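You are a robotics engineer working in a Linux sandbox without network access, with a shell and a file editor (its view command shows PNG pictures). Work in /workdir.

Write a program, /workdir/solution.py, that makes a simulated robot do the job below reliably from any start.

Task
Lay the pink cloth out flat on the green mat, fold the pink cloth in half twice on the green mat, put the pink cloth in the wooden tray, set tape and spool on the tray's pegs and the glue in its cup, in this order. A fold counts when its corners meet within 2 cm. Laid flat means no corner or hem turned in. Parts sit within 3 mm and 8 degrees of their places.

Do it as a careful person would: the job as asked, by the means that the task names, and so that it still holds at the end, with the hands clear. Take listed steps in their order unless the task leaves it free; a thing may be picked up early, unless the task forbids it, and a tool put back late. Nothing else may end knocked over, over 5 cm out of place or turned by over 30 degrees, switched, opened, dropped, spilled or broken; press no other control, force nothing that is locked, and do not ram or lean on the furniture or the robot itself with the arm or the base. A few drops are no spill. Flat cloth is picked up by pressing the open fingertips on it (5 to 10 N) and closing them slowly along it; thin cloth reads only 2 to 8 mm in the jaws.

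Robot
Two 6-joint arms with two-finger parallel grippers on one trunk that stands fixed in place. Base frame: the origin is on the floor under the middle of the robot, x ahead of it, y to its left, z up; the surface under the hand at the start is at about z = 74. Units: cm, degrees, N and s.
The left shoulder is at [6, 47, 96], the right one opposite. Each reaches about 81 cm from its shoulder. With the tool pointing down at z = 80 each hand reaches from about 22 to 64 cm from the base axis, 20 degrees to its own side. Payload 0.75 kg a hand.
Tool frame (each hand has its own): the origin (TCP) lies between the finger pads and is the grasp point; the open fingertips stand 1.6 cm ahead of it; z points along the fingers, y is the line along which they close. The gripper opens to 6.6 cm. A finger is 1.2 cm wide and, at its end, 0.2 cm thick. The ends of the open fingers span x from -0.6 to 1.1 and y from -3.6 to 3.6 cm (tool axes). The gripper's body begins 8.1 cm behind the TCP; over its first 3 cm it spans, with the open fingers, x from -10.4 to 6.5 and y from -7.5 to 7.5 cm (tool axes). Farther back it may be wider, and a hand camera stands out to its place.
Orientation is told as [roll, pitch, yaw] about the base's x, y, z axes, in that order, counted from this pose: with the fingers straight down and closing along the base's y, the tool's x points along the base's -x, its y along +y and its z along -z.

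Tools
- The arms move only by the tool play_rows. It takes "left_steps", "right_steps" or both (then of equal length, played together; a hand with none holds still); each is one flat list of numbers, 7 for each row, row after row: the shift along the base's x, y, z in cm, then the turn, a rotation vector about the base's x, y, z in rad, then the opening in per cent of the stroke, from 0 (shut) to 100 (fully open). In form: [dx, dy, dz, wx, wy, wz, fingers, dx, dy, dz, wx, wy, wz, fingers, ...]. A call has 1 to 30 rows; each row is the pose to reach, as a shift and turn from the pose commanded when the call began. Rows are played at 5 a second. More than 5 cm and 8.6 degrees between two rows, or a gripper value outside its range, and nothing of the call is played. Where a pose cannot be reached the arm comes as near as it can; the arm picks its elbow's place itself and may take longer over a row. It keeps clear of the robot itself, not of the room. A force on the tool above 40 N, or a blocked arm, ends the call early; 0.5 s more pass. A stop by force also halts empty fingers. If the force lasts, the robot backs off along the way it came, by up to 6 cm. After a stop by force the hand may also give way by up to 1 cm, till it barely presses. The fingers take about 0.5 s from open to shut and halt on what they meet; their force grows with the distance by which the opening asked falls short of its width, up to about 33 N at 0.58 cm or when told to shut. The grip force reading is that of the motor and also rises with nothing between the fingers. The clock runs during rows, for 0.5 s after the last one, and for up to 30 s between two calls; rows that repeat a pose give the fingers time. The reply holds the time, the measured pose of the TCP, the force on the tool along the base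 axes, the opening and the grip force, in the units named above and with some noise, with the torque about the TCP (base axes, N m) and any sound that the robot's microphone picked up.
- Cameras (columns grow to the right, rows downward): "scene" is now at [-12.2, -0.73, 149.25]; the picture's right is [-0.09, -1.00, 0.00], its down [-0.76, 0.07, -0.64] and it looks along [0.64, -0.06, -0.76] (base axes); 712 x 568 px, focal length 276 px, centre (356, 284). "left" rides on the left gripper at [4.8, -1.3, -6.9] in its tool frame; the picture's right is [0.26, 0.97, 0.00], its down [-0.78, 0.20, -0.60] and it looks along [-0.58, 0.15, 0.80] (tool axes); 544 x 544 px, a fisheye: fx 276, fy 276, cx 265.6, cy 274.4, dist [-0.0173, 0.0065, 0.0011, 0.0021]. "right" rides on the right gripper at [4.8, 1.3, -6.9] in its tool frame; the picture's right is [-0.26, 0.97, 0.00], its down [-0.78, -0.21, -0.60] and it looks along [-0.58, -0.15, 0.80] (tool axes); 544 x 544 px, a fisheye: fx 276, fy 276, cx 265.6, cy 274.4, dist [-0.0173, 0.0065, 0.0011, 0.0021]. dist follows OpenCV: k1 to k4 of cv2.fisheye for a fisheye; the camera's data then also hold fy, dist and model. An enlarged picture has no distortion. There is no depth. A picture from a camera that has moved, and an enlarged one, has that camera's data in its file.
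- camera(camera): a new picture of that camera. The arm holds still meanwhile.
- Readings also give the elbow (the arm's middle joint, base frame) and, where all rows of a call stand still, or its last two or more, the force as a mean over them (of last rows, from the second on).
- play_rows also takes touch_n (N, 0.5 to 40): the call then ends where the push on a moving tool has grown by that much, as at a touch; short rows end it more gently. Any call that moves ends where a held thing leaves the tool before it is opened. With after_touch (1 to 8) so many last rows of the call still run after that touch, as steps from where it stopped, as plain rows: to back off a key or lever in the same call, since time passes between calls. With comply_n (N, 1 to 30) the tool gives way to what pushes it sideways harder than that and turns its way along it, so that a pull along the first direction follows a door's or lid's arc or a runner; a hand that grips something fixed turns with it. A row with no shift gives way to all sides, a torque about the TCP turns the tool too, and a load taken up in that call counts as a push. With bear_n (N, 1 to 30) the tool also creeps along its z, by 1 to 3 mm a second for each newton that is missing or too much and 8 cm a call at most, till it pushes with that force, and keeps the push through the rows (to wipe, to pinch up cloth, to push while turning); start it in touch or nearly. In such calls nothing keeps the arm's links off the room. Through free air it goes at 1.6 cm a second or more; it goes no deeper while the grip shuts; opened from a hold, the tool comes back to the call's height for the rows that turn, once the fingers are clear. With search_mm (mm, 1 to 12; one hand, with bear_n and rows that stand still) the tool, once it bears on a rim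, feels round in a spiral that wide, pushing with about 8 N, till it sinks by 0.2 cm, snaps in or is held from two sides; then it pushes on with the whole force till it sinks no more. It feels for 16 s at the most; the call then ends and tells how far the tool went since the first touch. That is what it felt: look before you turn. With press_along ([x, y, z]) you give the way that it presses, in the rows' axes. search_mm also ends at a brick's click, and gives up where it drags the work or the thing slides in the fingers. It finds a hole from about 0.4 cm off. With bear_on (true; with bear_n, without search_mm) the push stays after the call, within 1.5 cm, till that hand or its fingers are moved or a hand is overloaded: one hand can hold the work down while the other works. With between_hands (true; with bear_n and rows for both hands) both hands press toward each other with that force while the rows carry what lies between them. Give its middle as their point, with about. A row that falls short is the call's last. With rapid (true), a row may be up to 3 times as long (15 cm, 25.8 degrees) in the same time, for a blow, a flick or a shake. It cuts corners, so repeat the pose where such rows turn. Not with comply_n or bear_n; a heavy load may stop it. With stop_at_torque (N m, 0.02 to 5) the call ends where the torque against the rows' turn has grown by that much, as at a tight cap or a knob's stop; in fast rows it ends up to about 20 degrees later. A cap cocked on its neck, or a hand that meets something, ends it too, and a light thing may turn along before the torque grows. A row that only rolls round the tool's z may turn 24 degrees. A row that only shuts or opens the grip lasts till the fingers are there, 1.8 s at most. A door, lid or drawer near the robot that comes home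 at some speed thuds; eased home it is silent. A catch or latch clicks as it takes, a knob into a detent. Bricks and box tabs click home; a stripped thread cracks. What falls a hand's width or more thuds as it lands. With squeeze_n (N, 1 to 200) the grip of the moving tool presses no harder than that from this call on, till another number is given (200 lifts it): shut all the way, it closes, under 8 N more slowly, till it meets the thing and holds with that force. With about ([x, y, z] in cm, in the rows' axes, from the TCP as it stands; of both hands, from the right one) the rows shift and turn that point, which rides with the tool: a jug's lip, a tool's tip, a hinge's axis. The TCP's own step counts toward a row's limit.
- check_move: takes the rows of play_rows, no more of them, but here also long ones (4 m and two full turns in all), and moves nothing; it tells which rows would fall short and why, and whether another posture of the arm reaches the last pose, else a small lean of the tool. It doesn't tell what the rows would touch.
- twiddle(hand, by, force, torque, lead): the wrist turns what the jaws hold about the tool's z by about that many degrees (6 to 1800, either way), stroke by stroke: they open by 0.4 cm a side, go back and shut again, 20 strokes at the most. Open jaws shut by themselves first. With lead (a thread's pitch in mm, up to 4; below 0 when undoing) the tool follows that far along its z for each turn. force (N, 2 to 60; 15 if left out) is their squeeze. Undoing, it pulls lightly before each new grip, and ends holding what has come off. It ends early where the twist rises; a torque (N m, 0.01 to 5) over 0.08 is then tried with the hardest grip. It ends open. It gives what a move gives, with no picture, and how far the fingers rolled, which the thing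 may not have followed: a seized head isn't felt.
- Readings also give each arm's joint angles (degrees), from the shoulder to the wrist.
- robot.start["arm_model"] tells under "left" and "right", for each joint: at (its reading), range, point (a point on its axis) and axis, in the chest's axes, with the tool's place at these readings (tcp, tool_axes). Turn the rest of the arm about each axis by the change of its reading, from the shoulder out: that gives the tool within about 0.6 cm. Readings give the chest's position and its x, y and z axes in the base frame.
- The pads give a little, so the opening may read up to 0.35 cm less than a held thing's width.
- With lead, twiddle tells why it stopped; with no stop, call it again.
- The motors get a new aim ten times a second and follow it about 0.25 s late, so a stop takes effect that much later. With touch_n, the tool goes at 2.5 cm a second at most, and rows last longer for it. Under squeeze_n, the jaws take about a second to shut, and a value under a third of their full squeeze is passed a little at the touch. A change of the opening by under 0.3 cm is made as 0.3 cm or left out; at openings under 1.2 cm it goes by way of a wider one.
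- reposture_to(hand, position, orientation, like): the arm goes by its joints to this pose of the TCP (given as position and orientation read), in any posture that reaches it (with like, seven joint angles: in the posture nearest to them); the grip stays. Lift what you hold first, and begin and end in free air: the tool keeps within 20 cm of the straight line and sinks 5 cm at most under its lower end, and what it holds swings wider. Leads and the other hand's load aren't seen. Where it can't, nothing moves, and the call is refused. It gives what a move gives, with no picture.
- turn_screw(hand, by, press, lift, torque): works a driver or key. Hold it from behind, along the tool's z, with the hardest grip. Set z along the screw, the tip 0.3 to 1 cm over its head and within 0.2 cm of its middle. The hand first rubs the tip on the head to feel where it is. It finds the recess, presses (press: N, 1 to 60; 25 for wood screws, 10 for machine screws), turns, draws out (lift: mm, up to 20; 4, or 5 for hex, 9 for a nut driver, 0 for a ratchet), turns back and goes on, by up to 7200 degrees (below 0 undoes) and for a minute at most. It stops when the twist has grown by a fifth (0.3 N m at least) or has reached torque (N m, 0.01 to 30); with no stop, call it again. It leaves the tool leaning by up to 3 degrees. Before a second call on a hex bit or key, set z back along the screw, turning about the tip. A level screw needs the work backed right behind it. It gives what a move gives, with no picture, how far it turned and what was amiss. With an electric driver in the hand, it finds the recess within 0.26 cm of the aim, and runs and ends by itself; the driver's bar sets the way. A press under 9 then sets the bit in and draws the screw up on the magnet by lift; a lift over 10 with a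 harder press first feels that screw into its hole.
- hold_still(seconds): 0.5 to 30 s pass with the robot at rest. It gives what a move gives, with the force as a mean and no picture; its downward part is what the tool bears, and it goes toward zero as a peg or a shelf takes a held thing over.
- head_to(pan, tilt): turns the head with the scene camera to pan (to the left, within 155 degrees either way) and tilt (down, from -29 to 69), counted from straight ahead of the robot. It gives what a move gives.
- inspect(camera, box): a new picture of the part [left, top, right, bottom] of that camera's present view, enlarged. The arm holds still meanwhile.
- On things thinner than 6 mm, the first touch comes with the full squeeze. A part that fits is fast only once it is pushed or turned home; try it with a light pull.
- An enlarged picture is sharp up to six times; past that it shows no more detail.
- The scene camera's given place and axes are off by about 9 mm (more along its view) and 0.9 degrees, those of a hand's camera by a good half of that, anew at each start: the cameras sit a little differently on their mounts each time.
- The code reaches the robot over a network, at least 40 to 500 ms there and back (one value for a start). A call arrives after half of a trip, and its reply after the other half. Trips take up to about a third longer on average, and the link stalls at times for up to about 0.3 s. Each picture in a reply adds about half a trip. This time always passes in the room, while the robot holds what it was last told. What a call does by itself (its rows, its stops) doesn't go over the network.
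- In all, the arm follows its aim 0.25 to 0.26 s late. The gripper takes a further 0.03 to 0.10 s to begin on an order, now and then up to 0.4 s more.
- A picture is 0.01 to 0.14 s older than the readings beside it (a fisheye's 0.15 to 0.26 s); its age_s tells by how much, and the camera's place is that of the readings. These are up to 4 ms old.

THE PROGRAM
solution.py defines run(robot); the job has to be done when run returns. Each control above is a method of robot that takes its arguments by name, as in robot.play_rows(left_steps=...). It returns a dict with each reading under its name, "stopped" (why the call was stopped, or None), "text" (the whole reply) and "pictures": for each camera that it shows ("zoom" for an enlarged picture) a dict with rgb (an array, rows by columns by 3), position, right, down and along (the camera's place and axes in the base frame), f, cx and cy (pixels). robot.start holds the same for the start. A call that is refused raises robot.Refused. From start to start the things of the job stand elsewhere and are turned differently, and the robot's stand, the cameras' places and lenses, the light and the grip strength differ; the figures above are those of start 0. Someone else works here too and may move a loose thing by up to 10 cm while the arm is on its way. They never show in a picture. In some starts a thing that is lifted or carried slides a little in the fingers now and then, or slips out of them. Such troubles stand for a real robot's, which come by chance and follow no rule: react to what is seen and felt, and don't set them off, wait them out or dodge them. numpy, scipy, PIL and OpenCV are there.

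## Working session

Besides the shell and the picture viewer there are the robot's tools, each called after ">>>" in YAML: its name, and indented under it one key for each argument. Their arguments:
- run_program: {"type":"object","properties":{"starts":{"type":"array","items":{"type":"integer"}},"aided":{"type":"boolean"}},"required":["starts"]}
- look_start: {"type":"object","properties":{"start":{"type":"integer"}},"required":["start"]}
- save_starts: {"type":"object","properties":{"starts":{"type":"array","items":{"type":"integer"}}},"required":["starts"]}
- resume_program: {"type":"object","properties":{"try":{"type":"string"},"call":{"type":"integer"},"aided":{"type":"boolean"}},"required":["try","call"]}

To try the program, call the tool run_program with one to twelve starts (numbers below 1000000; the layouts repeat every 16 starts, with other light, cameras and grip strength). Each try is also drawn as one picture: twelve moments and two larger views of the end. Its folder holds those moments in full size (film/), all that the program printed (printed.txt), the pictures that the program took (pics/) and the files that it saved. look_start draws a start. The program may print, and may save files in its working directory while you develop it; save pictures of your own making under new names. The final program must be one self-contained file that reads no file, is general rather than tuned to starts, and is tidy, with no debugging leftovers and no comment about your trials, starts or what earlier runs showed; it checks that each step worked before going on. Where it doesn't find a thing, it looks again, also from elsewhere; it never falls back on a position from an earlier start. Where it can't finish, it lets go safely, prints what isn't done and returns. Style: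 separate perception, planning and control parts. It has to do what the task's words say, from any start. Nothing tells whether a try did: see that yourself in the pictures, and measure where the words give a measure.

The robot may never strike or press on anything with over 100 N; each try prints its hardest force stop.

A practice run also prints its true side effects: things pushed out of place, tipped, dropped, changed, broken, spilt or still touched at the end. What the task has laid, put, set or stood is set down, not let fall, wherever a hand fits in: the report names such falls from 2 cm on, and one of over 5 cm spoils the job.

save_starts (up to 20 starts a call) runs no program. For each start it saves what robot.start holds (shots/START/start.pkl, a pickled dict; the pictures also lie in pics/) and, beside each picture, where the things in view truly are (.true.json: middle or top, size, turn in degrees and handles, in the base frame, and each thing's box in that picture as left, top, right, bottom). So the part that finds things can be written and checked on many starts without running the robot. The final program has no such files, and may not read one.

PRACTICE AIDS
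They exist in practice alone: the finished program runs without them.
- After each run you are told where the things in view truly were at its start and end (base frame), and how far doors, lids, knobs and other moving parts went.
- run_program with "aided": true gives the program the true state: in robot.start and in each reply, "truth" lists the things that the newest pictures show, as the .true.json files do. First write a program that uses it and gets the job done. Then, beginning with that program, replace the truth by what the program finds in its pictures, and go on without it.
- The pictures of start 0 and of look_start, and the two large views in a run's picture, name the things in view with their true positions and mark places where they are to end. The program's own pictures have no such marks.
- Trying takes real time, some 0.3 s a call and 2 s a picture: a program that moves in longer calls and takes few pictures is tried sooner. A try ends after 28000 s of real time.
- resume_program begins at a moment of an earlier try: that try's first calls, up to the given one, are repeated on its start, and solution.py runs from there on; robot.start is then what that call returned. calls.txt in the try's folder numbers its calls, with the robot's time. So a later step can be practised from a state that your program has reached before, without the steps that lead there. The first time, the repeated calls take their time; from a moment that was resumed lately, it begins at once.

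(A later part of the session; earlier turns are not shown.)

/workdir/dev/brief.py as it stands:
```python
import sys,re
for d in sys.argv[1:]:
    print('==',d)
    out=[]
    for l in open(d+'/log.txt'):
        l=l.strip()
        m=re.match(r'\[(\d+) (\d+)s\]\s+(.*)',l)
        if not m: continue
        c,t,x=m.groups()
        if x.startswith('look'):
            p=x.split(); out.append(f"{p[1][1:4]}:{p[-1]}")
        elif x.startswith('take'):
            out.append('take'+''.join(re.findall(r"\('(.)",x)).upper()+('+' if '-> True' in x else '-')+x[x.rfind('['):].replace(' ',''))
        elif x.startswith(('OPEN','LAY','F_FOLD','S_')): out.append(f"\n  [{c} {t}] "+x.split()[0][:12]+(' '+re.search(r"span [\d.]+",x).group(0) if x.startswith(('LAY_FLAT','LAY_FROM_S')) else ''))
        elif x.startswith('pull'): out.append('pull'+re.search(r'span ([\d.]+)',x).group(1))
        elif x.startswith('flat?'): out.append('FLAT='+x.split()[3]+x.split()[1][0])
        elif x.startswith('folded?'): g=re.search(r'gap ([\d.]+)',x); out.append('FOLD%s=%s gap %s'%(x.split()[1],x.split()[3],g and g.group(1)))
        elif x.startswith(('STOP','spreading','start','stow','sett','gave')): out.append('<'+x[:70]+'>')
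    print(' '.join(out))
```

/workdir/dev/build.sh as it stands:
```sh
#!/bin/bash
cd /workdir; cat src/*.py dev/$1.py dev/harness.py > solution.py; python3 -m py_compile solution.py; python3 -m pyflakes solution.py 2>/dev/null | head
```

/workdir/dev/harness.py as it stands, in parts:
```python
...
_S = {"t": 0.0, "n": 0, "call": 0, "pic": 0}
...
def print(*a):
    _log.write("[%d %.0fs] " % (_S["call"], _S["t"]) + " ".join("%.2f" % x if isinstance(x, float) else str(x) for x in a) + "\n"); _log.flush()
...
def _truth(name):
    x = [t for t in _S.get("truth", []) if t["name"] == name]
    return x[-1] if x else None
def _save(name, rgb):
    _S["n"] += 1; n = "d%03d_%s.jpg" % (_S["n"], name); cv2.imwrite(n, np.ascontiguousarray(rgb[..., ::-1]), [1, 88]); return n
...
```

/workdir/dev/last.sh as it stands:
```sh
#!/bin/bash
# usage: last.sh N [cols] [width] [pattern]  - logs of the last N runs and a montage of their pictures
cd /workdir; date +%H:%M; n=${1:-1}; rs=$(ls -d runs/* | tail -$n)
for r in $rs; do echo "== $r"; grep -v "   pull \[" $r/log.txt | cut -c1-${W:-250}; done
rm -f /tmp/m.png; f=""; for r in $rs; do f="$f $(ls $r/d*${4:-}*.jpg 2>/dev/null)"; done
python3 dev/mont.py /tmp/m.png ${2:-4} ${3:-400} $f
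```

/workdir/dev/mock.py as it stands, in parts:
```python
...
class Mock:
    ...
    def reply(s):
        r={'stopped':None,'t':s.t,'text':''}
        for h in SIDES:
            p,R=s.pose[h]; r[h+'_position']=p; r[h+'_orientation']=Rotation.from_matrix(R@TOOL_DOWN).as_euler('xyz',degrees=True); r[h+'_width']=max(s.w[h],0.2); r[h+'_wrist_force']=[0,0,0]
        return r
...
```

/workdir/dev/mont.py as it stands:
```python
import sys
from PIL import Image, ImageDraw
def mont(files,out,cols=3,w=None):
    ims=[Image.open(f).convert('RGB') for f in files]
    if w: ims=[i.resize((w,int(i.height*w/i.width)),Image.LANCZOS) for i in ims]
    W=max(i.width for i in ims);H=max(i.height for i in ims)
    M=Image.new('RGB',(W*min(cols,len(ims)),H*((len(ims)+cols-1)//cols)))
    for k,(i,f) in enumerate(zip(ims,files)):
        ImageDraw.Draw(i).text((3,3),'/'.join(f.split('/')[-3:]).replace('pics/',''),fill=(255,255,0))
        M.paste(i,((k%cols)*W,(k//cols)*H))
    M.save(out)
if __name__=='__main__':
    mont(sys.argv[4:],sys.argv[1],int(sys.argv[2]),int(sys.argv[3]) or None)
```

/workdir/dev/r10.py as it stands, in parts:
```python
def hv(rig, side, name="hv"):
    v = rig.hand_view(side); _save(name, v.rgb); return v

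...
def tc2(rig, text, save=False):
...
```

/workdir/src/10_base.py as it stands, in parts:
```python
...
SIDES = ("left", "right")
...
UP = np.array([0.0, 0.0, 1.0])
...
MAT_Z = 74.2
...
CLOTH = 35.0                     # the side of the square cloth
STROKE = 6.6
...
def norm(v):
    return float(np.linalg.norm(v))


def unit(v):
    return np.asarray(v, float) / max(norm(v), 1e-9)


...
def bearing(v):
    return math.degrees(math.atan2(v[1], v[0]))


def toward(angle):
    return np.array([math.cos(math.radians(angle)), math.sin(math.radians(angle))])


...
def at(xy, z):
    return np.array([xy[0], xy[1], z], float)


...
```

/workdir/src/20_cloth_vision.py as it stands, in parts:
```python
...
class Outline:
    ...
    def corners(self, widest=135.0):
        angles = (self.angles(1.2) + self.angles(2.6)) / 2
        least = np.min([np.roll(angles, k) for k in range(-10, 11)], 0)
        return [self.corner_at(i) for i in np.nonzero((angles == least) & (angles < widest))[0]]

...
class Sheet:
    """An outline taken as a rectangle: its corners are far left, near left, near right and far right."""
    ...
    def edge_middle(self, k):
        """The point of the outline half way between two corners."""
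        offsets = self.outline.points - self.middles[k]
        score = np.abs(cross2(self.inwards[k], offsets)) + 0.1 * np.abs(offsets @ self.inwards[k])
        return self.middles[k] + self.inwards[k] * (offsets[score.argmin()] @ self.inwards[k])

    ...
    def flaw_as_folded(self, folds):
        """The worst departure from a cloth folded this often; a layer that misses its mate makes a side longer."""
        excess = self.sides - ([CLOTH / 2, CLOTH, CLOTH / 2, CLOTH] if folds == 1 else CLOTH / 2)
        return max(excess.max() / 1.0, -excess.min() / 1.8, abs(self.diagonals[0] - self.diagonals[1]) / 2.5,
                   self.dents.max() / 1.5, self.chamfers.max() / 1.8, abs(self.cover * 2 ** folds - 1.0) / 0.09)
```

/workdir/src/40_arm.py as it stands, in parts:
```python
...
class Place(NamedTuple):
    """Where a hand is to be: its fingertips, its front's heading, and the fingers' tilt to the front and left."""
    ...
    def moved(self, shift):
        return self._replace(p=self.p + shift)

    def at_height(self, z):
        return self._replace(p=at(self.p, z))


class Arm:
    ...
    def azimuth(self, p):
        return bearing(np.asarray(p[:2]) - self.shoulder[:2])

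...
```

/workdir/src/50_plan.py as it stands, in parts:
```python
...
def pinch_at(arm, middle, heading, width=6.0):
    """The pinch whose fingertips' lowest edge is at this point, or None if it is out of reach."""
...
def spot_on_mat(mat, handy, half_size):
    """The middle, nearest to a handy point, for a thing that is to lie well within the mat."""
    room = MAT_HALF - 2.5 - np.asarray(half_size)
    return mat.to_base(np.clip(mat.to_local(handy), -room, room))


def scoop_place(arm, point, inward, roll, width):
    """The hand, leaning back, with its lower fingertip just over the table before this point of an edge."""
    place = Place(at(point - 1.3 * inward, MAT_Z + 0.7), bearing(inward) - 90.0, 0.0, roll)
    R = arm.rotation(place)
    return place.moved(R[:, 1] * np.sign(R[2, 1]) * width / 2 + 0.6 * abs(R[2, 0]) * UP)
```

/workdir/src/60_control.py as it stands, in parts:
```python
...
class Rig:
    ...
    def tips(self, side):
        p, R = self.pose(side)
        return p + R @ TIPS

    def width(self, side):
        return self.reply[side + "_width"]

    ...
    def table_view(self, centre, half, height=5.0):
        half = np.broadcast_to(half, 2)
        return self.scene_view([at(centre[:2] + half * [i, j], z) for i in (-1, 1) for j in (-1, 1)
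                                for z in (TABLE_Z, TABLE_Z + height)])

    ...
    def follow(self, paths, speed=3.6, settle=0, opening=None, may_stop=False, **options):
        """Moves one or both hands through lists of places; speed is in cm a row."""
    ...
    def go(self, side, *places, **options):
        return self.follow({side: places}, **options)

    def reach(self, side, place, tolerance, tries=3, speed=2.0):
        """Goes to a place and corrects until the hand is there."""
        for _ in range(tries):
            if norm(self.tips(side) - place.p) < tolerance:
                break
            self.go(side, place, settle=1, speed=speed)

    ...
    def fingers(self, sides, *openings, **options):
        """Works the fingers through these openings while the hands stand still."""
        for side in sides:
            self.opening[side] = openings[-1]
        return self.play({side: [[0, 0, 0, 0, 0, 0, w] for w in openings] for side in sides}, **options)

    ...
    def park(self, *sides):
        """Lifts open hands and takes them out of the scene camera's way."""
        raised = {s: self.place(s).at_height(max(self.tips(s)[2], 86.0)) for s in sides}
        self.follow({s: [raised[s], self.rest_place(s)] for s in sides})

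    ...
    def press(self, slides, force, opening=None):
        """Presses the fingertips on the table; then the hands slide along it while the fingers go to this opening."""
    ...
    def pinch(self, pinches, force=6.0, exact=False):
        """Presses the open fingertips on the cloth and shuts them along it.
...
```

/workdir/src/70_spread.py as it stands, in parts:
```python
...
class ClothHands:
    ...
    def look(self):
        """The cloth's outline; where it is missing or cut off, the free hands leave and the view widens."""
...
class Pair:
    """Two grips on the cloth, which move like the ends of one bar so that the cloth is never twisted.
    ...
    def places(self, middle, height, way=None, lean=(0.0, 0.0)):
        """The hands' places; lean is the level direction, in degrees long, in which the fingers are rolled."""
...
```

```bash
cd /workdir; python3 dev/brief.py runs/049_start{0,1,2,3,4,6,8,10} | cut -c1-200
```

```text
== runs/049_start0
001:0.23 takeL+[0.27,6.61] 
  [22 43] OPEN_FROM_CO 003:0.30 takeR+[0.23,0.34] 
  [32 73] LAY_FROM_SID span 35.5 005:0.38 takeR+[0.23,0.3] 
  [43 101] LAY_FLAT span 24.6 pull24.9 007:0.48 takeR+[4.07,0.19] 
  [56 150] OPEN_FROM_CO 009:0.33 takeL+[0.15,6.0] 
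  [66 180] OPEN_FROM_CO 011:0.41 takeR+[0.15,0.19] 
  [75 206] LAY_FROM_SID span 32.3 013:0.64 takeR+[0.15,0.19] 
  [86 234] LAY_FLAT span 28.0 pull28.9 015:0.98 FLAT=1.73F 
  [93 258] LAY_FROM_HEM takeLR+[0.19,0.15] 
  [99 273] LAY_FLAT span 29.2 018:0.97 FLAT=1.21F 
  [105 295] LAY_FROM_HEM takeLR-[0.0,0.15] 021:0.96 FLAT=1.44F 
  [114 315] LAY_FROM_HEM takeLR+[0.19,0.15] 
  [120 329] LAY_FLAT span 28.9 024:0.97 FLAT=1.53F 
  [126 347] LAY_FROM_HEM takeLR-[0.0,0.19] 027:0.96 FLAT=1.55F 
  [136 368] LAY_FROM_HEM takeLR+[0.19,0.15] 
  [143 384] LAY_FLAT span 28.1 pull28.2 030:0.97 FLAT=1.67F 
  [150 404] LAY_FROM_HEM takeLR+[0.15,0.19] 
  [157 421] LAY_FLAT span 24.4 pull25.1 033:0.96 FLAT=1.77F takeR+[3.95,0.23] 
  [169 458] OPEN_FROM_CO 035:0.43 takeL+[0.19,0.23] 
  [178 485] LAY_FROM_SID span 27.5 037:0.39 takeL+[0.19,0.23] 
  [189 513] LAY_FLAT span 25.4 pull26.0 039:0.93 FLAT=2.15F 
  [196 536] LAY_FROM_HEM takeLR+[0.19,0.19] 
  [204 554] LAY_FLAT span 27.4 pull27.8 042:0.96 FLAT=1.76F 
  [211 578] LAY_FROM_HEM takeLR+[0.19,0.19] 
  [219 595] LAY_FLAT span 26.8 pull27.4 045:0.95 FLAT=1.70F
== runs/049_start1
001:0.23 takeL+[0.34,6.59] 
  [22 32] OPEN_FROM_CO 003:0.27 takeR+[6.03,0.22] 
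  [33 64] OPEN_FROM_CO 005:0.37 takeL+[0.29,0.22] 
  [41 87] LAY_FROM_SID span 23.4 007:0.33 takeL+[0.18,0.22] 
  [52 116] LAY_FLAT span 25.3 pull26.1 009:0.94 FLAT=2.46F 
  [59 136] LAY_FROM_HEM takeLR-[0.0,0.2] 012:0.94 FLAT=2.19F 
  [69 155] LAY_FROM_HEM takeLR+[0.18,0.18] 
  [76 170] LAY_FLAT span 28.6 015:0.98 FLAT=1.69F 
  [82 190] LAY_FROM_HEM takeLR+[0.17,0.18] 
  [89 204] LAY_FLAT span 28.6 018:0.98 FLAT=1.43F 
  [95 220] LAY_FROM_HEM takeLR+[0.15,0.18] 
  [101 233] LAY_FLAT span 29.8 021:0.97 FLAT=1.33F 
  [107 250] LAY_FROM_HEM takeLR+[0.2,0.18] 
  [115 266] LAY_FLAT span 29.0 024:0.97 FLAT=1.29T 
  [121 285] F_FOLD_ONCE 027:0.52 FOLD1=1.29 gap 2.1 <starting over with the cloth: fold 1 does not lie true> 028:0.52 takeR+[5.99,0.22] 
  [147 348] OPEN_FROM_CO 030:0.25 takeL+[0.11,6.02] 
  [157 378] OPEN_FROM_CO 032:0.34 takeR+[0.1,0.25] 
  [166 404] LAY_FROM_SID span 34.2 034:0.38 takeR+[0.1,0.18] 
  [177 432] LAY_FLAT span 29.5 036:0.95 FLAT=1.59F 
  [183 450] LAY_FROM_HEM takeLR+[0.2,0.18] 
  [190 464] LAY_FLAT span 28.7 039:0.97 FLAT=1.71F 
  [196 485] LAY_FROM_HEM takeLR+[0.18,0.2] 
  [204 500] LAY_FLAT span 28.0 pull28.0 042:0.97 FLAT=1.67F 
  [211 519] LAY_FROM_HEM takeLR+[0.17,0.15] 
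  [217 532] LAY_FLAT span 27.9 pull29.1 045:0.97 FLAT=0.89T 
  [224 551] F_FOLD_ONCE 048:0.50 FOLD1=1.37 gap 4.4 <starting over with the cloth: fold 1 does not lie true> 049:0.50 takeR+[6.01,0.27]
== runs/049_start2
001:0.26 takeL+[0.43,6.57] 
  [22 37] OPEN_FROM_CO 003:0.20 takeR+[6.02,0.21] 
  [34 70] OPEN_FROM_CO 005:0.39 takeL+[0.21,0.22] 
  [43 96] LAY_FROM_SID span 28.8 007:0.65 takeL+[0.18,0.22] 
  [54 123] LAY_FLAT span 27.1 009:0.89 FLAT=2.80F takeR+[3.98,0.24] 
  [65 158] OPEN_FROM_CO 011:0.41 takeL+[0.2,0.22] 
  [73 183] LAY_FROM_SID span 33.5 013:0.60 takeL+[0.17,0.22] 
  [84 211] LAY_FLAT span 26.7 015:0.86 FLAT=3.80F 
  [90 230] LAY_FROM_HEM <STOP stopped in row 2 (left hand): the held thing left the tool; the c> takeLR-[0.0,0.17] 018:0.88 FLAT=3.39F 
  [99 250] LAY_FROM_HEM <STOP stopped in row 2 (left hand): the held thing left the tool; the c> takeLR-[0.0,0.2] 021:0.89 FLAT=2.77F 
  [108 271] LAY_FROM_HEM takeLR+[0.18,0.2] 
  [116 287] LAY_FLAT span 23.0 pull23.0 024:0.95 FLAT=2.35F 
  [123 307] LAY_FROM_HEM takeLR+[0.15,0.15] 
  [129 321] LAY_FLAT span 29.5 027:0.96 FLAT=1.86F 
  [135 338] LAY_FROM_HEM takeLR+[0.22,0.21] 
  [143 354] LAY_FLAT span 25.0 pull25.5 030:0.96 FLAT=1.57F 
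  [150 374] LAY_FROM_HEM takeLR+[0.18,0.17] 
  [157 388] LAY_FLAT span 29.6 033:0.97 FLAT=1.66F takeR+[3.98,0.24] 
  [169 422] OPEN_FROM_CO 035:0.42 takeL+[0.25,0.24] 
  [177 447] LAY_FROM_SID span 36.5 037:0.46 takeL+[0.34,0.24] 
  [188 474] LAY_FLAT span 27.4 039:0.94 FLAT=1.75F takeR+[3.99,0.24] 
  [199 509] OPEN_FROM_CO 041:0.38 takeL+[0.27,0.22] 
  [207 535] LAY_FROM_SID span 24.1 043:0.42 takeL+[0.18,0.22] 
  [218 565] LAY_FLAT span 25.7 045:0.88 FLAT=2.89F takeR+[3.98,0.22]
== runs/049_start3
001:0.19 takeL+[0.18,6.56] 
  [22 43] OPEN_FROM_CO 003:0.32 takeR-[6.02,0.0] 005:0.34 takeR+[6.02,0.36] 
  [42 106] OPEN_FROM_CO 007:0.27 takeL+[0.22,6.04] 
  [54 144] OPEN_FROM_CO 009:0.41 takeR+[0.22,0.22] 
  [63 171] LAY_FROM_SID span 25.6 011:0.77 012:0.80 FLAT=6.24F 
  [70 190] LAY_FROM_HEM takeLR+[0.18,0.16] 
  [76 203] LAY_FLAT span 30.7 015:0.97 FLAT=1.17F 
  [82 221] LAY_FROM_HEM takeLR+[0.16,0.18] 
  [90 237] LAY_FLAT span 27.9 pull28.2 018:0.98 FLAT=1.56F 
  [97 257] LAY_FROM_HEM takeLR+[0.18,0.18] 
  [105 274] LAY_FLAT span 28.4 pull28.9 021:0.98 FLAT=1.54F 
  [112 294] LAY_FROM_HEM takeLR+[0.18,0.16] 
  [119 310] LAY_FLAT span 29.0 024:0.95 FLAT=1.78F takeR+[3.98,0.22] 
  [131 345] OPEN_FROM_CO 026:0.33 takeL+[0.28,0.22] 
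  [140 371] LAY_FROM_SID span 34.5 028:0.32 takeL+[0.16,0.22] 
  [151 398] LAY_FLAT span 23.2 pull23.9 030:0.95 FLAT=2.02F 
  [158 421] LAY_FROM_HEM takeLR+[0.16,0.16] 
  [165 436] LAY_FLAT span 28.8 033:0.96 FLAT=1.90F 
  [171 454] LAY_FROM_HEM takeLR-[0.0,0.16] 036:0.94 FLAT=2.62F 
  [181 476] LAY_FROM_HEM takeLR-[0.0,0.16] 039:0.93 FLAT=2.67F 
  [192 498] LAY_FROM_HEM takeLR+[0.16,0.16] 
  [199 514] LAY_FLAT span 25.6 pull26.8 042:0.93 FLAT=2.12F 
  [206 534] LAY_FROM_HEM takeLR+[0.18,0.18] 
  [213 550] LAY_FLAT span 29.5 045:0.95 FLAT=2.30F 
  [219 571] LAY_FROM_HEM takeLR+[0.18,0.98] 
  [226 586] LAY_FLAT span 29.0 048:0.96 FLAT=2.14F takeR+[3.98,0.22]
== runs/049_start4
001:0.27 takeL+[0.25,6.59] 
  [22 32] OPEN_FROM_CO 003:0.39 takeR+[6.05,0.14] 
  [33 63] OPEN_FROM_CO 005:0.34 takeL+[0.29,0.14] 
  [42 86] LAY_FROM_SID span 34.5 
  [42 86] LAY_FLAT span 34.5 007:0.44 takeR+[3.96,0.22] 
  [53 116] OPEN_FROM_CO 009:0.42 takeL+[1.15,0.22] 
  [61 140] LAY_FROM_SID span 22.7 011:0.64 012:0.71 FLAT=8.87F 
  [68 158] LAY_FROM_HEM takeLR+[0.18,0.25] 
  [75 172] LAY_FLAT span 26.9 pull26.9 015:0.90 FLAT=2.22F 
  [82 194] LAY_FROM_HEM takeLR+[0.18,0.18] 
  [90 209] LAY_FLAT span 30.3 018:0.98 FLAT=1.30F 
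  [96 225] LAY_FROM_HEM takeLR+[0.18,0.18] 
  [103 238] LAY_FLAT span 28.9 021:0.98 FLAT=1.71F 
  [109 255] LAY_FROM_HEM takeLR+[0.14,0.14] 
  [117 271] LAY_FLAT span 29.4 024:0.97 FLAT=1.06T 
  [123 291] F_FOLD_ONCE 027:0.51 FOLD1=0.95 gap 2.7 
  [142 337] F_FOLD_AGAIN 029:0.46 030:0.29 FOLD2=4.78 gap 20.1 <starting over with the cloth: fold 2 does not lie true> 031:0.29 takeR-[5.98,6.59] 033:0.29 takeR+[5.98,0.32] 
  [181 430] OPEN_FROM_CO 035:0.32 takeL+[0.18,0.32] 
  [191 458] LAY_FROM_SID span 31.3 037:0.59 takeL+[0.18,0.32] 
  [202 484] LAY_FLAT span 26.6 039:0.83 FLAT=5.25F 
  [208 503] LAY_FROM_HEM takeLR+[0.18,0.18] 
  [215 518] LAY_FLAT span 25.2 pull27.1 pull29.2 042:0.83 FLAT=4.96F 
  [223 544] LAY_FROM_HEM takeLR+[0.18,0.18] 
  [231 559] LAY_FLAT span 30.0 045:0.97 FLAT=1.88F 
  [237 575] LAY_FROM_HEM takeLR+[0.14,0.18] 
  [244 588] LAY_FLAT span 29.4 048:0.99 FLAT=1.02T 
  [250 605] F_FOLD_ONCE 051:0.49 FOLD1=0.84 gap 4.1 
  [269 656] F_FOLD_AGAIN 053:0.44 054:0.20 FOLD2=2.40 gap 12.7 <starting over with the cloth: fold 2 does not lie true> 055:0.20 takeR+[6.01,0.5]
== runs/049_start6
001:0.23 takeL+[0.24,6.6] 
  [22 41] OPEN_FROM_CO 003:0.33 takeR+[5.97,0.16] 
  [34 75] OPEN_FROM_CO 005:0.40 takeL+[0.2,0.16] 
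  [42 99] LAY_FROM_SID span 35.3 007:0.57 takeL+[0.15,0.16] 
  [53 127] LAY_FLAT span 28.4 pull29.6 009:0.73 FLAT=9.19F 
  [60 149] LAY_FROM_HEM takeLR+[0.16,0.2] 
  [68 166] LAY_FLAT span 30.5 012:0.98 FLAT=1.10F 
  [74 186] LAY_FROM_HEM takeLR+[0.16,0.16] 
  [81 201] LAY_FLAT span 28.8 015:0.98 FLAT=1.29F 
  [87 218] LAY_FROM_HEM takeLR+[0.2,0.15] 
  [95 236] LAY_FLAT span 29.2 018:0.97 FLAT=1.34F 
  [101 257] LAY_FROM_HEM takeLR+[0.18,0.21] 
  [108 272] LAY_FLAT span 28.7 021:0.98 FLAT=1.12T 
  [114 289] F_FOLD_ONCE 024:0.48 FOLD1=1.12 gap 3.9 <starting over with the cloth: fold 1 does not lie true> 025:0.48 takeL+[0.21,6.03] 
  [139 355] OPEN_FROM_CO 027:0.37 takeR+[5.98,0.16] 
  [149 385] OPEN_FROM_CO 029:0.49 takeL+[0.2,0.16] 
  [158 412] LAY_FROM_SID span 26.8 031:0.51 takeL+[0.16,0.16] 
  [169 443] LAY_FLAT span 29.6 033:0.96 FLAT=1.35F 
  [175 460] LAY_FROM_HEM takeLR+[0.21,0.15] 
  [182 477] LAY_FLAT span 28.7 036:0.97 FLAT=1.37F 
  [188 498] LAY_FROM_HEM takeLR+[0.2,0.23] 
  [196 515] LAY_FLAT span 29.2 039:0.96 FLAT=1.25F 
  [202 535] LAY_FROM_HEM takeLR+[0.2,0.16] 
  [210 552] LAY_FLAT span 27.2 pull27.4 042:0.97 FLAT=1.51F 
  [217 576] LAY_FROM_HEM takeLR+[0.23,0.16] 
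  [223 589] LAY_FLAT span 28.5 pull28.9 045:0.97 FLAT=2.21F takeR+[4.02,0.23]
== runs/049_start8
001:0.24 takeL+[0.31,6.6] 
  [22 35] OPEN_FROM_CO 003:0.32 takeR+[5.98,0.15] 
  [33 67] OPEN_FROM_CO 005:0.41 takeL+[0.28,0.15] 
  [41 90] LAY_FROM_SID span 27.7 007:0.35 takeL+[0.22,0.15] 
  [52 116] LAY_FLAT span 33.6 009:0.56 takeR+[4.03,0.22] 
  [63 147] OPEN_FROM_CO 011:0.28 takeL+[0.25,0.22] 
  [72 171] LAY_FROM_SID span 25.5 013:0.33 takeL+[0.81,0.22] 
  [83 202] LAY_FLAT span 32.6 015:0.50 <STOP stopped in row 14 (right hand): the force on the tool passed its > takeR+[3.97,0.22] 
  [94 230] OPEN_FROM_CO 017:0.27 takeL+[0.22,0.22] 
  [103 256] LAY_FROM_SID span 25.6 019:0.33 takeL+[0.25,0.22] 
  [114 281] LAY_FLAT span 32.9 021:0.47 takeR+[4.03,0.22] 
  [125 311] OPEN_FROM_CO 023:0.29 takeL+[0.22,5.98] 
  [135 342] OPEN_FROM_CO 025:0.34 takeR+[0.22,0.22] 
  [143 366] LAY_FROM_SID span 23.7 027:0.37 takeR+[0.22,0.19] 
  [153 390] LAY_FLAT span 21.5 pull22.1 029:0.76 FLAT=5.62F 
  [160 412] LAY_FROM_HEM takeLR+[0.19,0.15] 
  [168 428] LAY_FLAT span 28.8 032:0.95 FLAT=1.07F 
  [174 449] LAY_FROM_HEM takeLR+[0.19,0.15] 
  [181 463] LAY_FLAT span 29.7 035:0.97 FLAT=1.22F 
  [187 480] LAY_FROM_HEM takeLR+[0.19,0.15] 
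  [193 493] LAY_FLAT span 30.0 038:0.97 FLAT=1.79F 
  [199 510] LAY_FROM_HEM takeLR+[0.15,0.19] 
  [206 524] LAY_FLAT span 28.5 pull28.9 041:0.96 FLAT=1.45F takeL+[0.19,3.97] 
  [218 560] OPEN_FROM_CO 043:0.35 takeR+[0.19,0.22] 
  [226 584] LAY_FROM_SID span 22.3 045:0.67 takeR+[0.19,0.19] 
  [236 609] LAY_FLAT span 27.3 047:0.91 FLAT=3.86F
== runs/049_start10
001:0.28 takeL+[0.42,6.59] 
  [22 37] OPEN_FROM_CO 003:0.33 takeR+[6.05,0.18] 
  [34 71] OPEN_FROM_CO 005:0.30 takeL+[0.22,0.18] 
  [44 105] LAY_FROM_SID span 32.2 007:0.46 takeL+[0.22,0.18] 
  [56 140] LAY_FLAT span 28.6 009:0.86 FLAT=5.04F 
  [62 160] LAY_FROM_HEM <STOP stopped in row 2 (left hand): the held thing left the tool; the c> takeLR-[0.06,0.26] 012:0.87 FLAT=4.53F 
  [72 183] LAY_FROM_HEM takeLR+[0.18,0.19] 
  [80 199] LAY_FLAT span 27.1 pull27.4 015:0.97 FLAT=1.55F 
  [87 218] LAY_FROM_HEM takeLR+[0.18,0.16] 
  [94 233] LAY_FLAT span 25.2 pull25.6 018:0.97 FLAT=1.85F takeR+[3.97,0.22] 
  [106 269] OPEN_FROM_CO 020:0.36 takeL+[0.18,0.22] 
  [115 295] LAY_FROM_SID span 29.5 022:0.72 takeL+[0.21,0.22] 
  [126 323] LAY_FLAT span 27.1 024:0.92 FLAT=2.62F 
  [132 342] LAY_FROM_HEM takeLR+[0.19,0.18] 
  [140 359] LAY_FLAT span 25.4 pull26.6 pull27.4 027:0.95 FLAT=1.49F 
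  [148 386] LAY_FROM_HEM takeLR+[0.19,0.21] 
  [155 401] LAY_FLAT span 28.0 pull28.9 030:0.96 FLAT=1.88F 
  [162 425] LAY_FROM_HEM takeLR+[0.16,0.27] 
  [169 439] LAY_FLAT span 28.9 033:0.97 FLAT=2.05F 
  [175 456] LAY_FROM_HEM takeLR+[0.19,0.21] 
  [182 472] LAY_FLAT span 27.0 pull27.2 036:0.96 FLAT=2.06F takeL+[0.18,4.02] 
  [194 510] OPEN_FROM_CO 038:0.45 takeR+[0.18,0.22] 
  [203 535] LAY_FROM_SID span 36.2 040:0.47 takeR+[0.18,0.19] 
  [214 562] LAY_FLAT span 22.5 pull23.6 042:0.92 FLAT=3.79F 
  [221 584] LAY_FROM_HEM takeLR+[0.27,0.18] 
  [229 601] LAY_FLAT span 28.6 045:0.95 FLAT=1.85F
```

```bash
cd /workdir; cat >> dev/r10.py <<'EOF'

def tc(rig, text, save=True):
    v = rig.table_view(np.array([44.0, -5.0]), (20.0, 24.0), 18.0)
    if save: _save("wide", v.rgb)
    c = np.array(_truth("pink cloth")["own_corners"]) + at(_S["shift"], -74.3); o = _S["order"]; c = c[o]
    print("  TC", text, "far-near L", c[0] - c[1], "R", c[3] - c[2], "nearL", c[1], "nearR", c[2], "tips", [(rig.tips(s) - [0, 0, 74.3]).round(1) for s in SIDES], [rig.width(s) for s in SIDES])

def f1(w, inset=2.5, drag=4.0, roll=28.0, stretch=1.5, crease=35.0, y=-5.5):
    rig = w.rig; sh = Sheet(w.look(), rig.mat)
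    c = np.array(_truth("pink cloth")["own_corners"])[:, :2] + _S["shift"]; _S["order"] = [int(np.argmin(np.linalg.norm(c - p, axis=1))) for p in sh.corners]
    pins = {s: pinch_at(rig.arms[s], sh.edge_middle(k) + inset * sh.inwards[k], bearing(sh.inwards[k]), 6.0) for s, k in (("left", 0), ("right", 2))}
    rig.follow({s: [p.place.moved(8 * UP)] for s, p in pins.items()}, opening=6.0)
    rig.pinch(pins)
    pair = Pair(rig); pair.span += stretch; H = 14.5; back = toward(rig.mat.yaw); end = np.array([crease + 1.5, y]); lean = roll * back
    pair.follow(pair.places(pair.middle, 8.0, pair.way), pair.places(pair.middle, H + 3.8, pair.way), pair.places(end + (H + drag) * back, H + 2.5), speed=2.5, settle=3); tc(rig, "start", False)
    pair.follow(pair.places(end + (drag + 1.5) * back, 3.8, None, lean), pair.places(end, 1.1, None, lean), speed=2.0, settle=1); tc(rig, "end", False)
    rig.fingers(SIDES, 2.5)
    pair.follow(*[{s: rig.place(s).moved(at(-2.5 * back, rise)) for s in SIDES} for rise in (2.5, 8.0)], speed=1.5)
    rig.park(*SIDES); tc(rig, "free", False); Sheet(w.look(), rig.mat).flaw_as_folded(1); print("STRIP")

def astride(rig, side, place, force, back):
    rig.go(side, *[place.moved(at(2.0 * back, rise)) for rise in (12.0, 6.0)], opening=STROKE, settle=1)
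    rig.go(side, place.moved(0.6 * UP), speed=1.5, settle=1); rig.reach(side, place.moved(0.6 * UP), 0.3, tries=1); hv(rig, side)
    if force: rig.press({side: np.zeros(2)}, force, 0.0)
    else: rig.fingers([side], *np.linspace(5.5, 0.0, 6), 0.0)
    print("astride", side, rig.tips(side) - place.p, rig.width(side))

def f2(w, h=8.0, push=4.2, inset=2.5, force=3.0, regrip=True, drag=6.0, pull=0.0, stretch=1.0):
    rig = w.rig; sh = Sheet(w.look(), rig.mat); M = sh.edge_middle(1); N = sh.edge_middle(3); along = unit(N - M); tc2(rig, "strip")
    place = scoop_place(rig.arms["left"], M, along, 30.0, 3.5)
    rig.go("left", place.moved(8.0 * UP), place, opening=3.5, settle=2); rig.reach("left", place, 0.3, tries=1)
    rig.press({"left": push * along}, 2.0); hv(rig, "left")
    rig.fingers(["left"], 2.0, 1.0, 0.0, 0.0)
    rig.go("left", rig.place("left").at_height(MAT_Z + h).moved(at(-pull * along, 0)), speed=1.5, settle=2); tc2(rig, "tent", True)
    tent = Sheet(w.look(), rig.mat); N = tent.edge_middle(3)
    pin = pinch_at(rig.arms["right"], N - inset * along, bearing(along), STROKE); print("pin", pin.middle, pin.place.tilt, rig.tips("left"))
    astride(rig, "right", pin.place, force, along); tc2(rig, "held")
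    if regrip:
        rig.follow({"right": [rig.place("right").at_height(MAT_Z + 5.0)], "left": [rig.place("left").at_height(MAT_Z + 3.0)]}, speed=1.5)
        rig.fingers(["left"], 3.0); g = rig.tips("left")[:2]
        rig.go("left", rig.place("left").moved(at(-4.0 * along, 0.5)), rig.place("left").moved(at(-4.0 * along, 12)), speed=1.5)
        rig.go("left", rig.place("left")._replace(p=at(g + [-3.0, 12.0], MAT_Z + 14), heading=0.0, roll=0.0, tilt=28.0)); tc2(rig, "tent2", True)
        astride(rig, "left", Place(at(g, MAT_Z + 0.3), bearing(along), 28.0), force, -along); tc2(rig, "held2")
    pair = Pair(rig); pair.tilts = {s: rig.aim[s].tilt for s in SIDES}
    pair.span = norm(rig.tips("left") - rig.tips("right")) + stretch
    extra = (0.0 if regrip else 30.0) * toward(pair.way + 180.0)
    def P(m, z, way, lean=np.zeros(2), up=0.0 if regrip else 2.5):
        a, b = pair.places(m, z, way, lean), pair.places(m, z + up, way, lean + extra); return {"left": b["left"], "right": a["right"]}
    pair.follow(P(pair.middle, 9.0, pair.way), speed=2.5, settle=1)
    pair.follow(P(pair.middle, 18.3, pair.way), speed=2.5, settle=3); tc2(rig, "hang", True)
    way = 160.0; back = toward(way - 90.0); end = spot_on_mat(rig.mat, (42.5, -7.2), CLOTH / 3) - back * 7.25; lean = 28.0 * back
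    pair.follow(P(end + (14.5 + drag) * back, 17.0, way), speed=2.5, settle=3); tc2(rig, "start")
    pair.follow(P(end + (drag + 1.5) * back, 3.8, way, lean), P(end, 1.2, way, lean, 0.0 if regrip else 0.8), speed=2.0, settle=1); tc2(rig, "end")
    rig.fingers(SIDES, 2.5)
    if not regrip: rig.go("left", rig.place("left").moved(at(3.5 * toward(way), 1.0)), speed=1.0)
    pair.follow(*[{s: rig.place(s).moved(at(-2.5 * back, rise)) for s in SIDES} for rise in (2.5, 8.0)], speed=1.5)
    rig.park(*SIDES); tc2(rig, "free", True); Sheet(w.look(), rig.mat).flaw_as_folded(2)
EOF
echo 'f1(w) or f2(w)' > dev/queue; dev/build.sh r10
```

```text
(no output)
```

>>> resume_program:
  try: "049_start7"
  call: 63
  aided: true

```text
start 7: the program ran to its end; ended at 253 s after 53 calls; force stops 0; side effects: none; picture: runs/074_start7/film.png
truly, at the start (base frame, cm): pink cloth middle [47.5, 32.1, 76.5], its own corners [[36.7, 33.5, 74.3], [43.6, 27.7, 74.1], [43.6, 23.8, 74.6], [50.9, 37.3, 74.1]], 20% lying open; green mat top [49.0, -10.0, 74.2], turned -90.0 degrees; wooden tray top [56.0, -47.0, 74.5], turned -90.0 degrees; narrow green tape roll middle [29.9, -39.7, 74.8], turned -175.0 degrees; copper wire spool middle [30.6, -46.9, 76.0], turned 172.0 degrees; small white glue bottle middle [30.0, -54.9, 78.7], turned -167.0 degrees; wooden tray middle [51.5, -47.0, 75.7], turned -90.0 degrees
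truly, at the end (base frame, cm): pink cloth middle [41.5, -12.1, 75.3], its own corners [[47.0, -0.8, 76.0], [40.8, 0.4, 75.5], [55.1, -17.6, 74.3], [51.0, -15.6, 74.2]], 30% lying open; green mat top [49.0, -10.0, 74.2], turned -90.0 degrees; wooden tray top [56.0, -47.0, 74.5], turned -90.0 degrees; narrow green tape roll middle [29.9, -39.7, 74.8], turned -175.0 degrees; copper wire spool middle [30.6, -46.9, 76.0], turned 172.0 degrees; small white glue bottle middle [30.0, -54.9, 78.7], turned -167.0 degrees; wooden tray middle [51.5, -47.0, 75.7], turned -90.0 degrees
```

```bash
cd /workdir; dev/last.sh 1 4 400
```

```text
23:30
== runs/074_start7
[1 152s] f1(w) or f2(w)
[2 152s]   look d001_scene.jpg cover 0.98 [[27.6, 11.0, 74.5], [62.9, 11.0, 74.3], [62.8, -24.1, 74.6], [28.7, -23.4, 74.3]] 0.98
[5 167s]   pinch left [44.62 10.  ] head -90 tilt 0 swing 0.00 err [-0.46  0.    0.11] roll 0.8 w 0.21 F [-2.6, 2.2, 8.6]
[5 167s]   pinch right [ 45.63 -19.4 ] head 90 tilt 0 swing 0.00 err [-0.2  -0.11  0.16] roll -0.5 w 0.21 F [-2.4, -1.7, 8.1]
[7 171s]   TC start far-near L [-0.9 -1.9 -1.8] R [ 0.6 -2.4  0.2] nearL [55.45 12.99  1.8 ] nearR [ 54.45 -21.61   0.7 ] tips [array([55.5, 10.1, 15.9]), array([ 55. , -20.8,  16.5])] [0.21, 0.21]
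[9 175s]   TC end far-near L [ 3.5 -2.   0. ] R [ 1.5 -3.3 -0.5] nearL [49.45 13.39  0.  ] nearR [ 49.85 -20.31   0.5 ] tips [array([35.7, 10.1,  1.7]), array([ 36.7, -20.9,   1.5])] [0.21, 0.21]
[13 183s]   TC free far-near L [ 3.5 -2.   0. ] R [ 1.4 -3.3 -0.5] nearL [49.45 13.49  0.  ] nearR [ 49.75 -20.21   0.5 ] tips [array([32.9, 42.8, 28.8]), array([ 32.7, -43. ,  28.1])] [2.52, 2.52]
[14 183s]   look d002_scene.jpg cover 0.50 [[49.8, 11.6, 74.3], [53.3, 9.6, 74.3], [51.5, -25.4, 74.3], [50.1, -22.1, 74.8]] 0.53
[14 183s]   folded? 1 flaw 1.51 cover 0.502 sides [19.01 36.14 15.91 36.3 ] diag [39.25 41.09] dents [1.68 0.31 0.05 0.46] cham [ 1.89  1.57 -0.13  0.83] ext 21.3 TRUE gap 4.0 rel [[16.0, 0.2, 0.0], [19.5, -1.8, 0.0], [17.7, -36.8, 0.0], [16.3, -33.5
[14 183s] STRIP
[15 183s]   look d003_scene.jpg cover 0.50 [[49.8, 11.6, 74.3], [53.3, 9.6, 74.3], [51.5, -25.4, 74.3], [50.1, -22.1, 74.8]] 0.53
[16 183s]   TC strip L [-3.5  2.   0. ] R [-1.4  3.3  0.5] L-R [ 0.75 34.35 -0.25] gap 37.0 at [49.45 13.49  0.  ] [array([32.9, 42.8, 28.8]), array([ 32.7, -43. ,  28.1])] [2.52, 2.52]
[19 195s]     pressed [('left', array([38.69, -5.17, 75.16]), [-7.4, 13.8, 4.5])]
[23 200s]   TC tent L [-3.9  1.9  0. ] R [-0.9  3.4  0.5] L-R [ 1.   33.35 -0.25] gap 36.0 at [47.15 13.29  0.  ] [array([39.4, -4.7,  7.1]), array([ 32.8, -43.1,  28.3])] [0.96, 2.52]
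[24 200s]   look d006_scene.jpg cover 0.08 [[47.4, 11.4, 74.3], [51.3, 9.5, 74.3], [48.9, -24.6, 74.3], [48.0, -21.2, 74.8]] 0.45
[24 200s] pin [ 40.8  -16.13] 0.00 [39.44 -4.69 81.44]
[29 212s] astride right [0.26 0.73 0.27] 0.26
[30 212s]   TC held L [-3.9  2.   0. ] R [1.7 2.6 1.1] L-R [ 1.6  31.   -0.55] gap 33.3 at [46.35 12.79  0.  ] [array([39.5, -4.8,  7.7]), array([ 41.1, -15.4,   0.2])] [0.96, 0.26]
[35 222s]   TC tent2 L [-3.7  2.4  0. ] R [ 1.8  3.3 -1.5] L-R [ 3.25 31.25 -3.05] gap 34.4 at [47.05 12.59  0.  ] [array([36.7,  7.2, 14.5]), array([ 41.1, -16.2,   4.7])] [2.96, 0.26]
[40 232s] astride left [-0.5  -0.73  0.22] 0.62
[41 232s]   TC held2 L [-3.3  2.4  0. ] R [ 1.6  3.4 -1.8] L-R [ 2.75 28.1  -3.2 ] gap 31.3 at [46.05  9.99  0.  ] [array([39. , -5.5,  0.4]), array([ 40.9, -15.7,   4.9])] [0.62, 0.26]
[44 236s]   TC hang L [ 1.  -4.4 -1.1] R [ 0.7  4.8 -1.5] L-R [ -1.95  15.   -14.5 ] gap 24.6 at [43.75 -6.01  1.2 ] [array([38.9, -4.9, 17.7]), array([ 41.4, -16.2,  18.4])] [0.6, 0.26]
[46 240s]   TC start L [ 3.1 -1.4 -1.4] R [-2.8  3.7 -0.8] L-R [-14.65   6.35 -15.4 ] gap 24.8 at [42.65 10.49  0.2 ] [array([39.9,  6.5, 16.8]), array([52.1,  3.5, 17.7])] [0.73, 0.26]
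[48 244s]   TC end L [ 4.5 -0.8  2. ] R [-3.2  2.9 -0.1] L-R [-8.15 15.25  2.25] gap 20.9 at [45.05  1.29  3.2 ] [array([36.9, -9.3,  1.9]), array([ 45.8, -16.2,   0.2])] [0.26, 0.23]
[52 253s]   TC free L [ 6.2 -1.2  0.5] R [-4.1  2.  -0.1] L-R [-9.15 16.4   1.5 ] gap 23.0 at [46.65  1.09  1.7 ] [array([32.7, 42.8, 30. ]), array([ 32.8, -43. ,  28.3])] [2.47, 2.55]
[53 253s]   look d012_scene.jpg cover 0.27 [[47.0, -0.8, 76.0], [40.8, 0.4, 75.5], [55.1, -17.6, 74.3], [51.0, -15.6, 74.2]] 0.30
[53 253s]   folded? 2 flaw 11.43 cover 0.274 sides [11.71 28.93 18.23 18.02] diag [26.5 27.4] dents [0.55 1.08 0.33 0.42] cham [0.38 3.21 1.69 0.62] ext 16.7 TRUE gap 23.0 rel [[16.4, 1.4, 1.7], [10.2, 2.6, 1.2], [24.5, -15.4, 0.0], [20.4, -13.4, -0.
[53 253s] real time 224
```

View /tmp/m.png

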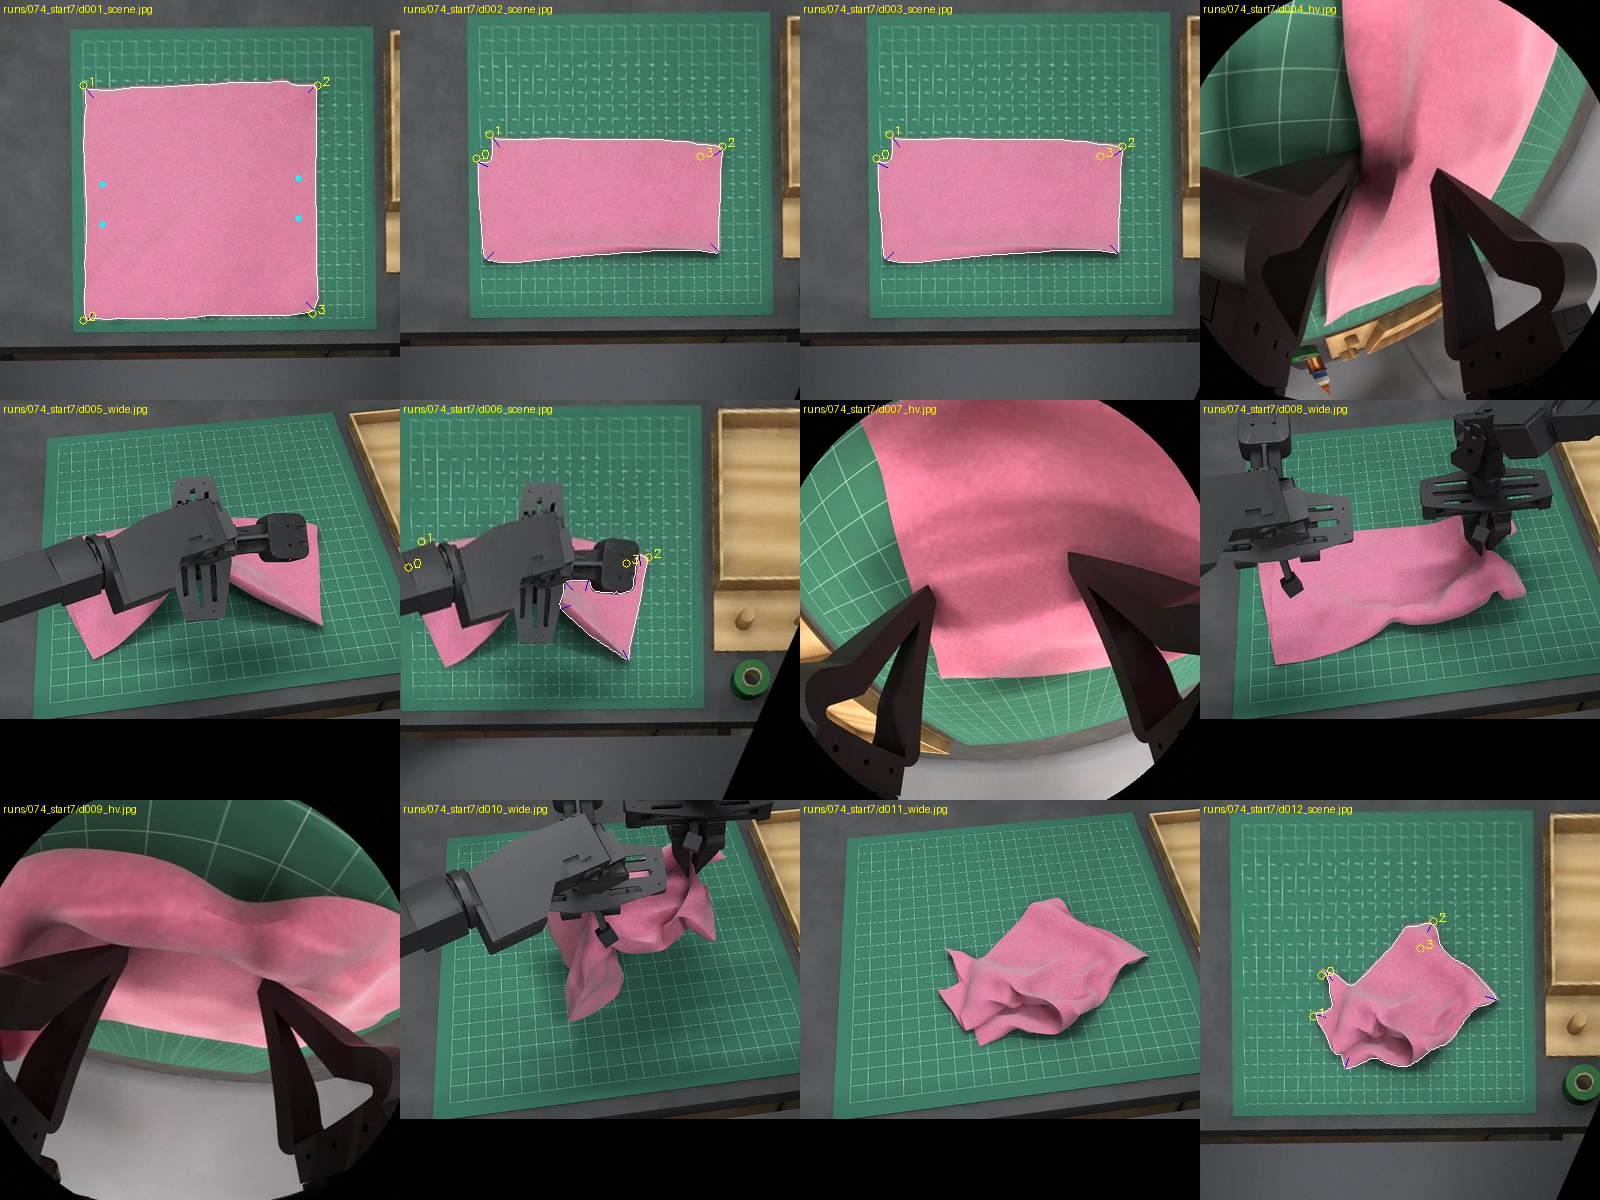

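```bash
cd /workdir; cat >> dev/r10.py <<'EOF'

def land(rig, places, tol=0.12):
    for k in range(4):
        paths = {}
        for s, p in places.items():
            back = 0.8 * toward(rig.arms[s].azimuth(p.p) + 140.0)
            paths[s] = [p.moved(at(back, 1.2))._replace(roll=p.roll + 1.5), p]
        rig.follow(paths, speed=0.7, settle=1)
        err = {s: rig.tips(s) - p.p for s, p in places.items()}; print("   land", err)
        places = {s: p for s, p in places.items() if abs(err[s][:2] @ toward(p.heading + 90.0)) > tol or norm(err[s]) > 0.4}
        if not places: break

def g1(w, inset=2.5, drag=4.0, roll=28.0, stretch=1.5, crease=35.0, y=-5.5, way=1.0, path="slope", low=1.1, force=6.0, bias=0.0):
    rig = w.rig; sh = Sheet(w.look(), rig.mat)
    c = np.array(_truth("pink cloth")["own_corners"])[:, :2] + _S["shift"]; _S["order"] = [int(np.argmin(np.linalg.norm(c - p, axis=1))) for p in sh.corners]
    print("corner errors", (sh.corners - c[_S["order"]]).tolist())
    mids = {"left": sh.corners[0] + 17.5 * unit(sh.corners[1] - sh.corners[0]), "right": sh.corners[3] + 17.5 * unit(sh.corners[2] - sh.corners[3])}
    pins = {s: pinch_at(rig.arms[s], mids[s] + [bias, 0] + inset * sh.inwards[k], bearing(sh.inwards[k]), 6.0) for s, k in (("left", 0), ("right", 2))}
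    rig.follow({s: [p.place.moved(8 * UP), p.place.moved(2.5 * UP)] for s, p in pins.items()}, opening=6.0)
    land(rig, {s: p.place.moved(0.5 * UP) for s, p in pins.items()})
    P = dict(bear_n=force, press_along=[0, 0, -1])
    for rows in ([6.0] * 2, [6.0] * 8, list(np.linspace(6, 0, 8)[1:]) + [0, 0]):
        rig.fingers(SIDES, *rows, **P); print("   at", [(rig.tips(s) - pins[s].place.p, rig.reply[s + "_wrist_force"][2]) for s in SIDES])
    pair = Pair(rig); pair.span += stretch; H = 14.5; back = way * toward(rig.mat.yaw); end = np.array([crease, y]) + 1.5 * back; lean = roll * back
    pair.follow(pair.places(pair.middle, 8.0, pair.way), pair.places(pair.middle, H + 3.8, pair.way), speed=2.5, settle=3); tc(rig, "hang", False)
    pair.follow(pair.places(end + (H + drag) * back, H + 2.8), speed=2.5, settle=3); tc(rig, "start", False)
    if path == "slope": pts = [(H + drag - u * (H - 1.5), H + 2.5 - u * (H - 1.3), u) for u in (0.25, 0.5, 0.75, 1.0)]
    if path == "arc": pts = [(H + drag - (H + 0.5) * math.sin(a), 1.0 + (H - 0.5) * math.cos(a), a / 1.37) for a in (0.0, 0.35, 0.7, 1.05, 1.37)]
    for d, z, u in pts:
        pair.follow(pair.places(end + d * back, z, None, lean * u), speed=2.0, settle=1); tc(rig, "z %.0f" % z, False)
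    pair.follow(pair.places(end, low, None, lean), speed=2.0, settle=1); tc(rig, "end", False); hv(rig, "left")
    rig.fingers(SIDES, 2.5)
    pair.follow(*[{s: rig.place(s).moved(at(-2.5 * back, rise)) for s in SIDES} for rise in (2.5, 8.0)], speed=1.5)
    rig.park(*SIDES); tc(rig, "free", False); Sheet(w.look(), rig.mat).flaw_as_folded(1); print("STRIP")
EOF
cat > dev/queue <<'EOF'
g1(w)
g1(w,path="arc",drag=0.5,roll=45.0,low=1.5)
g1(w,drag=9.0,roll=50.0,crease=33.0,low=1.5)
EOF
dev/build.sh r10
```

```text
(no output)
```

>>> resume_program:
  try: "049_start7"
  call: 63
  aided: true

```text
start 7: the program ran to its end; ended at 201 s after 30 calls; force stops 0; side effects: none; picture: runs/075_start7/film.png
truly, at the start (base frame, cm): pink cloth middle [47.5, 32.1, 76.5], its own corners [[36.7, 33.5, 74.3], [43.6, 27.7, 74.1], [43.6, 23.8, 74.6], [50.9, 37.3, 74.1]], 20% lying open; green mat top [49.0, -10.0, 74.2], turned -90.0 degrees; wooden tray top [56.0, -47.0, 74.5], turned -90.0 degrees; narrow green tape roll middle [29.9, -39.7, 74.8], turned -175.0 degrees; copper wire spool middle [30.6, -46.9, 76.0], turned 172.0 degrees; small white glue bottle middle [30.0, -54.9, 78.7], turned -167.0 degrees; wooden tray middle [51.5, -47.0, 75.7], turned -90.0 degrees
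truly, at the end (base frame, cm): pink cloth middle [43.4, -6.5, 74.4], its own corners [[50.6, 11.7, 74.3], [52.5, 10.4, 74.3], [51.0, -24.6, 75.2], [50.8, -22.6, 75.4]], 50% lying open; green mat top [49.0, -10.0, 74.2], turned -90.0 degrees; wooden tray top [56.0, -47.0, 74.5], turned -90.0 degrees; narrow green tape roll middle [29.9, -39.7, 74.8], turned -175.0 degrees; copper wire spool middle [30.6, -46.9, 76.0], turned 172.0 degrees; small white glue bottle middle [30.0, -54.9, 78.7], turned -167.0 degrees; wooden tray middle [51.5, -47.0, 75.7], turned -90.0 degrees
```

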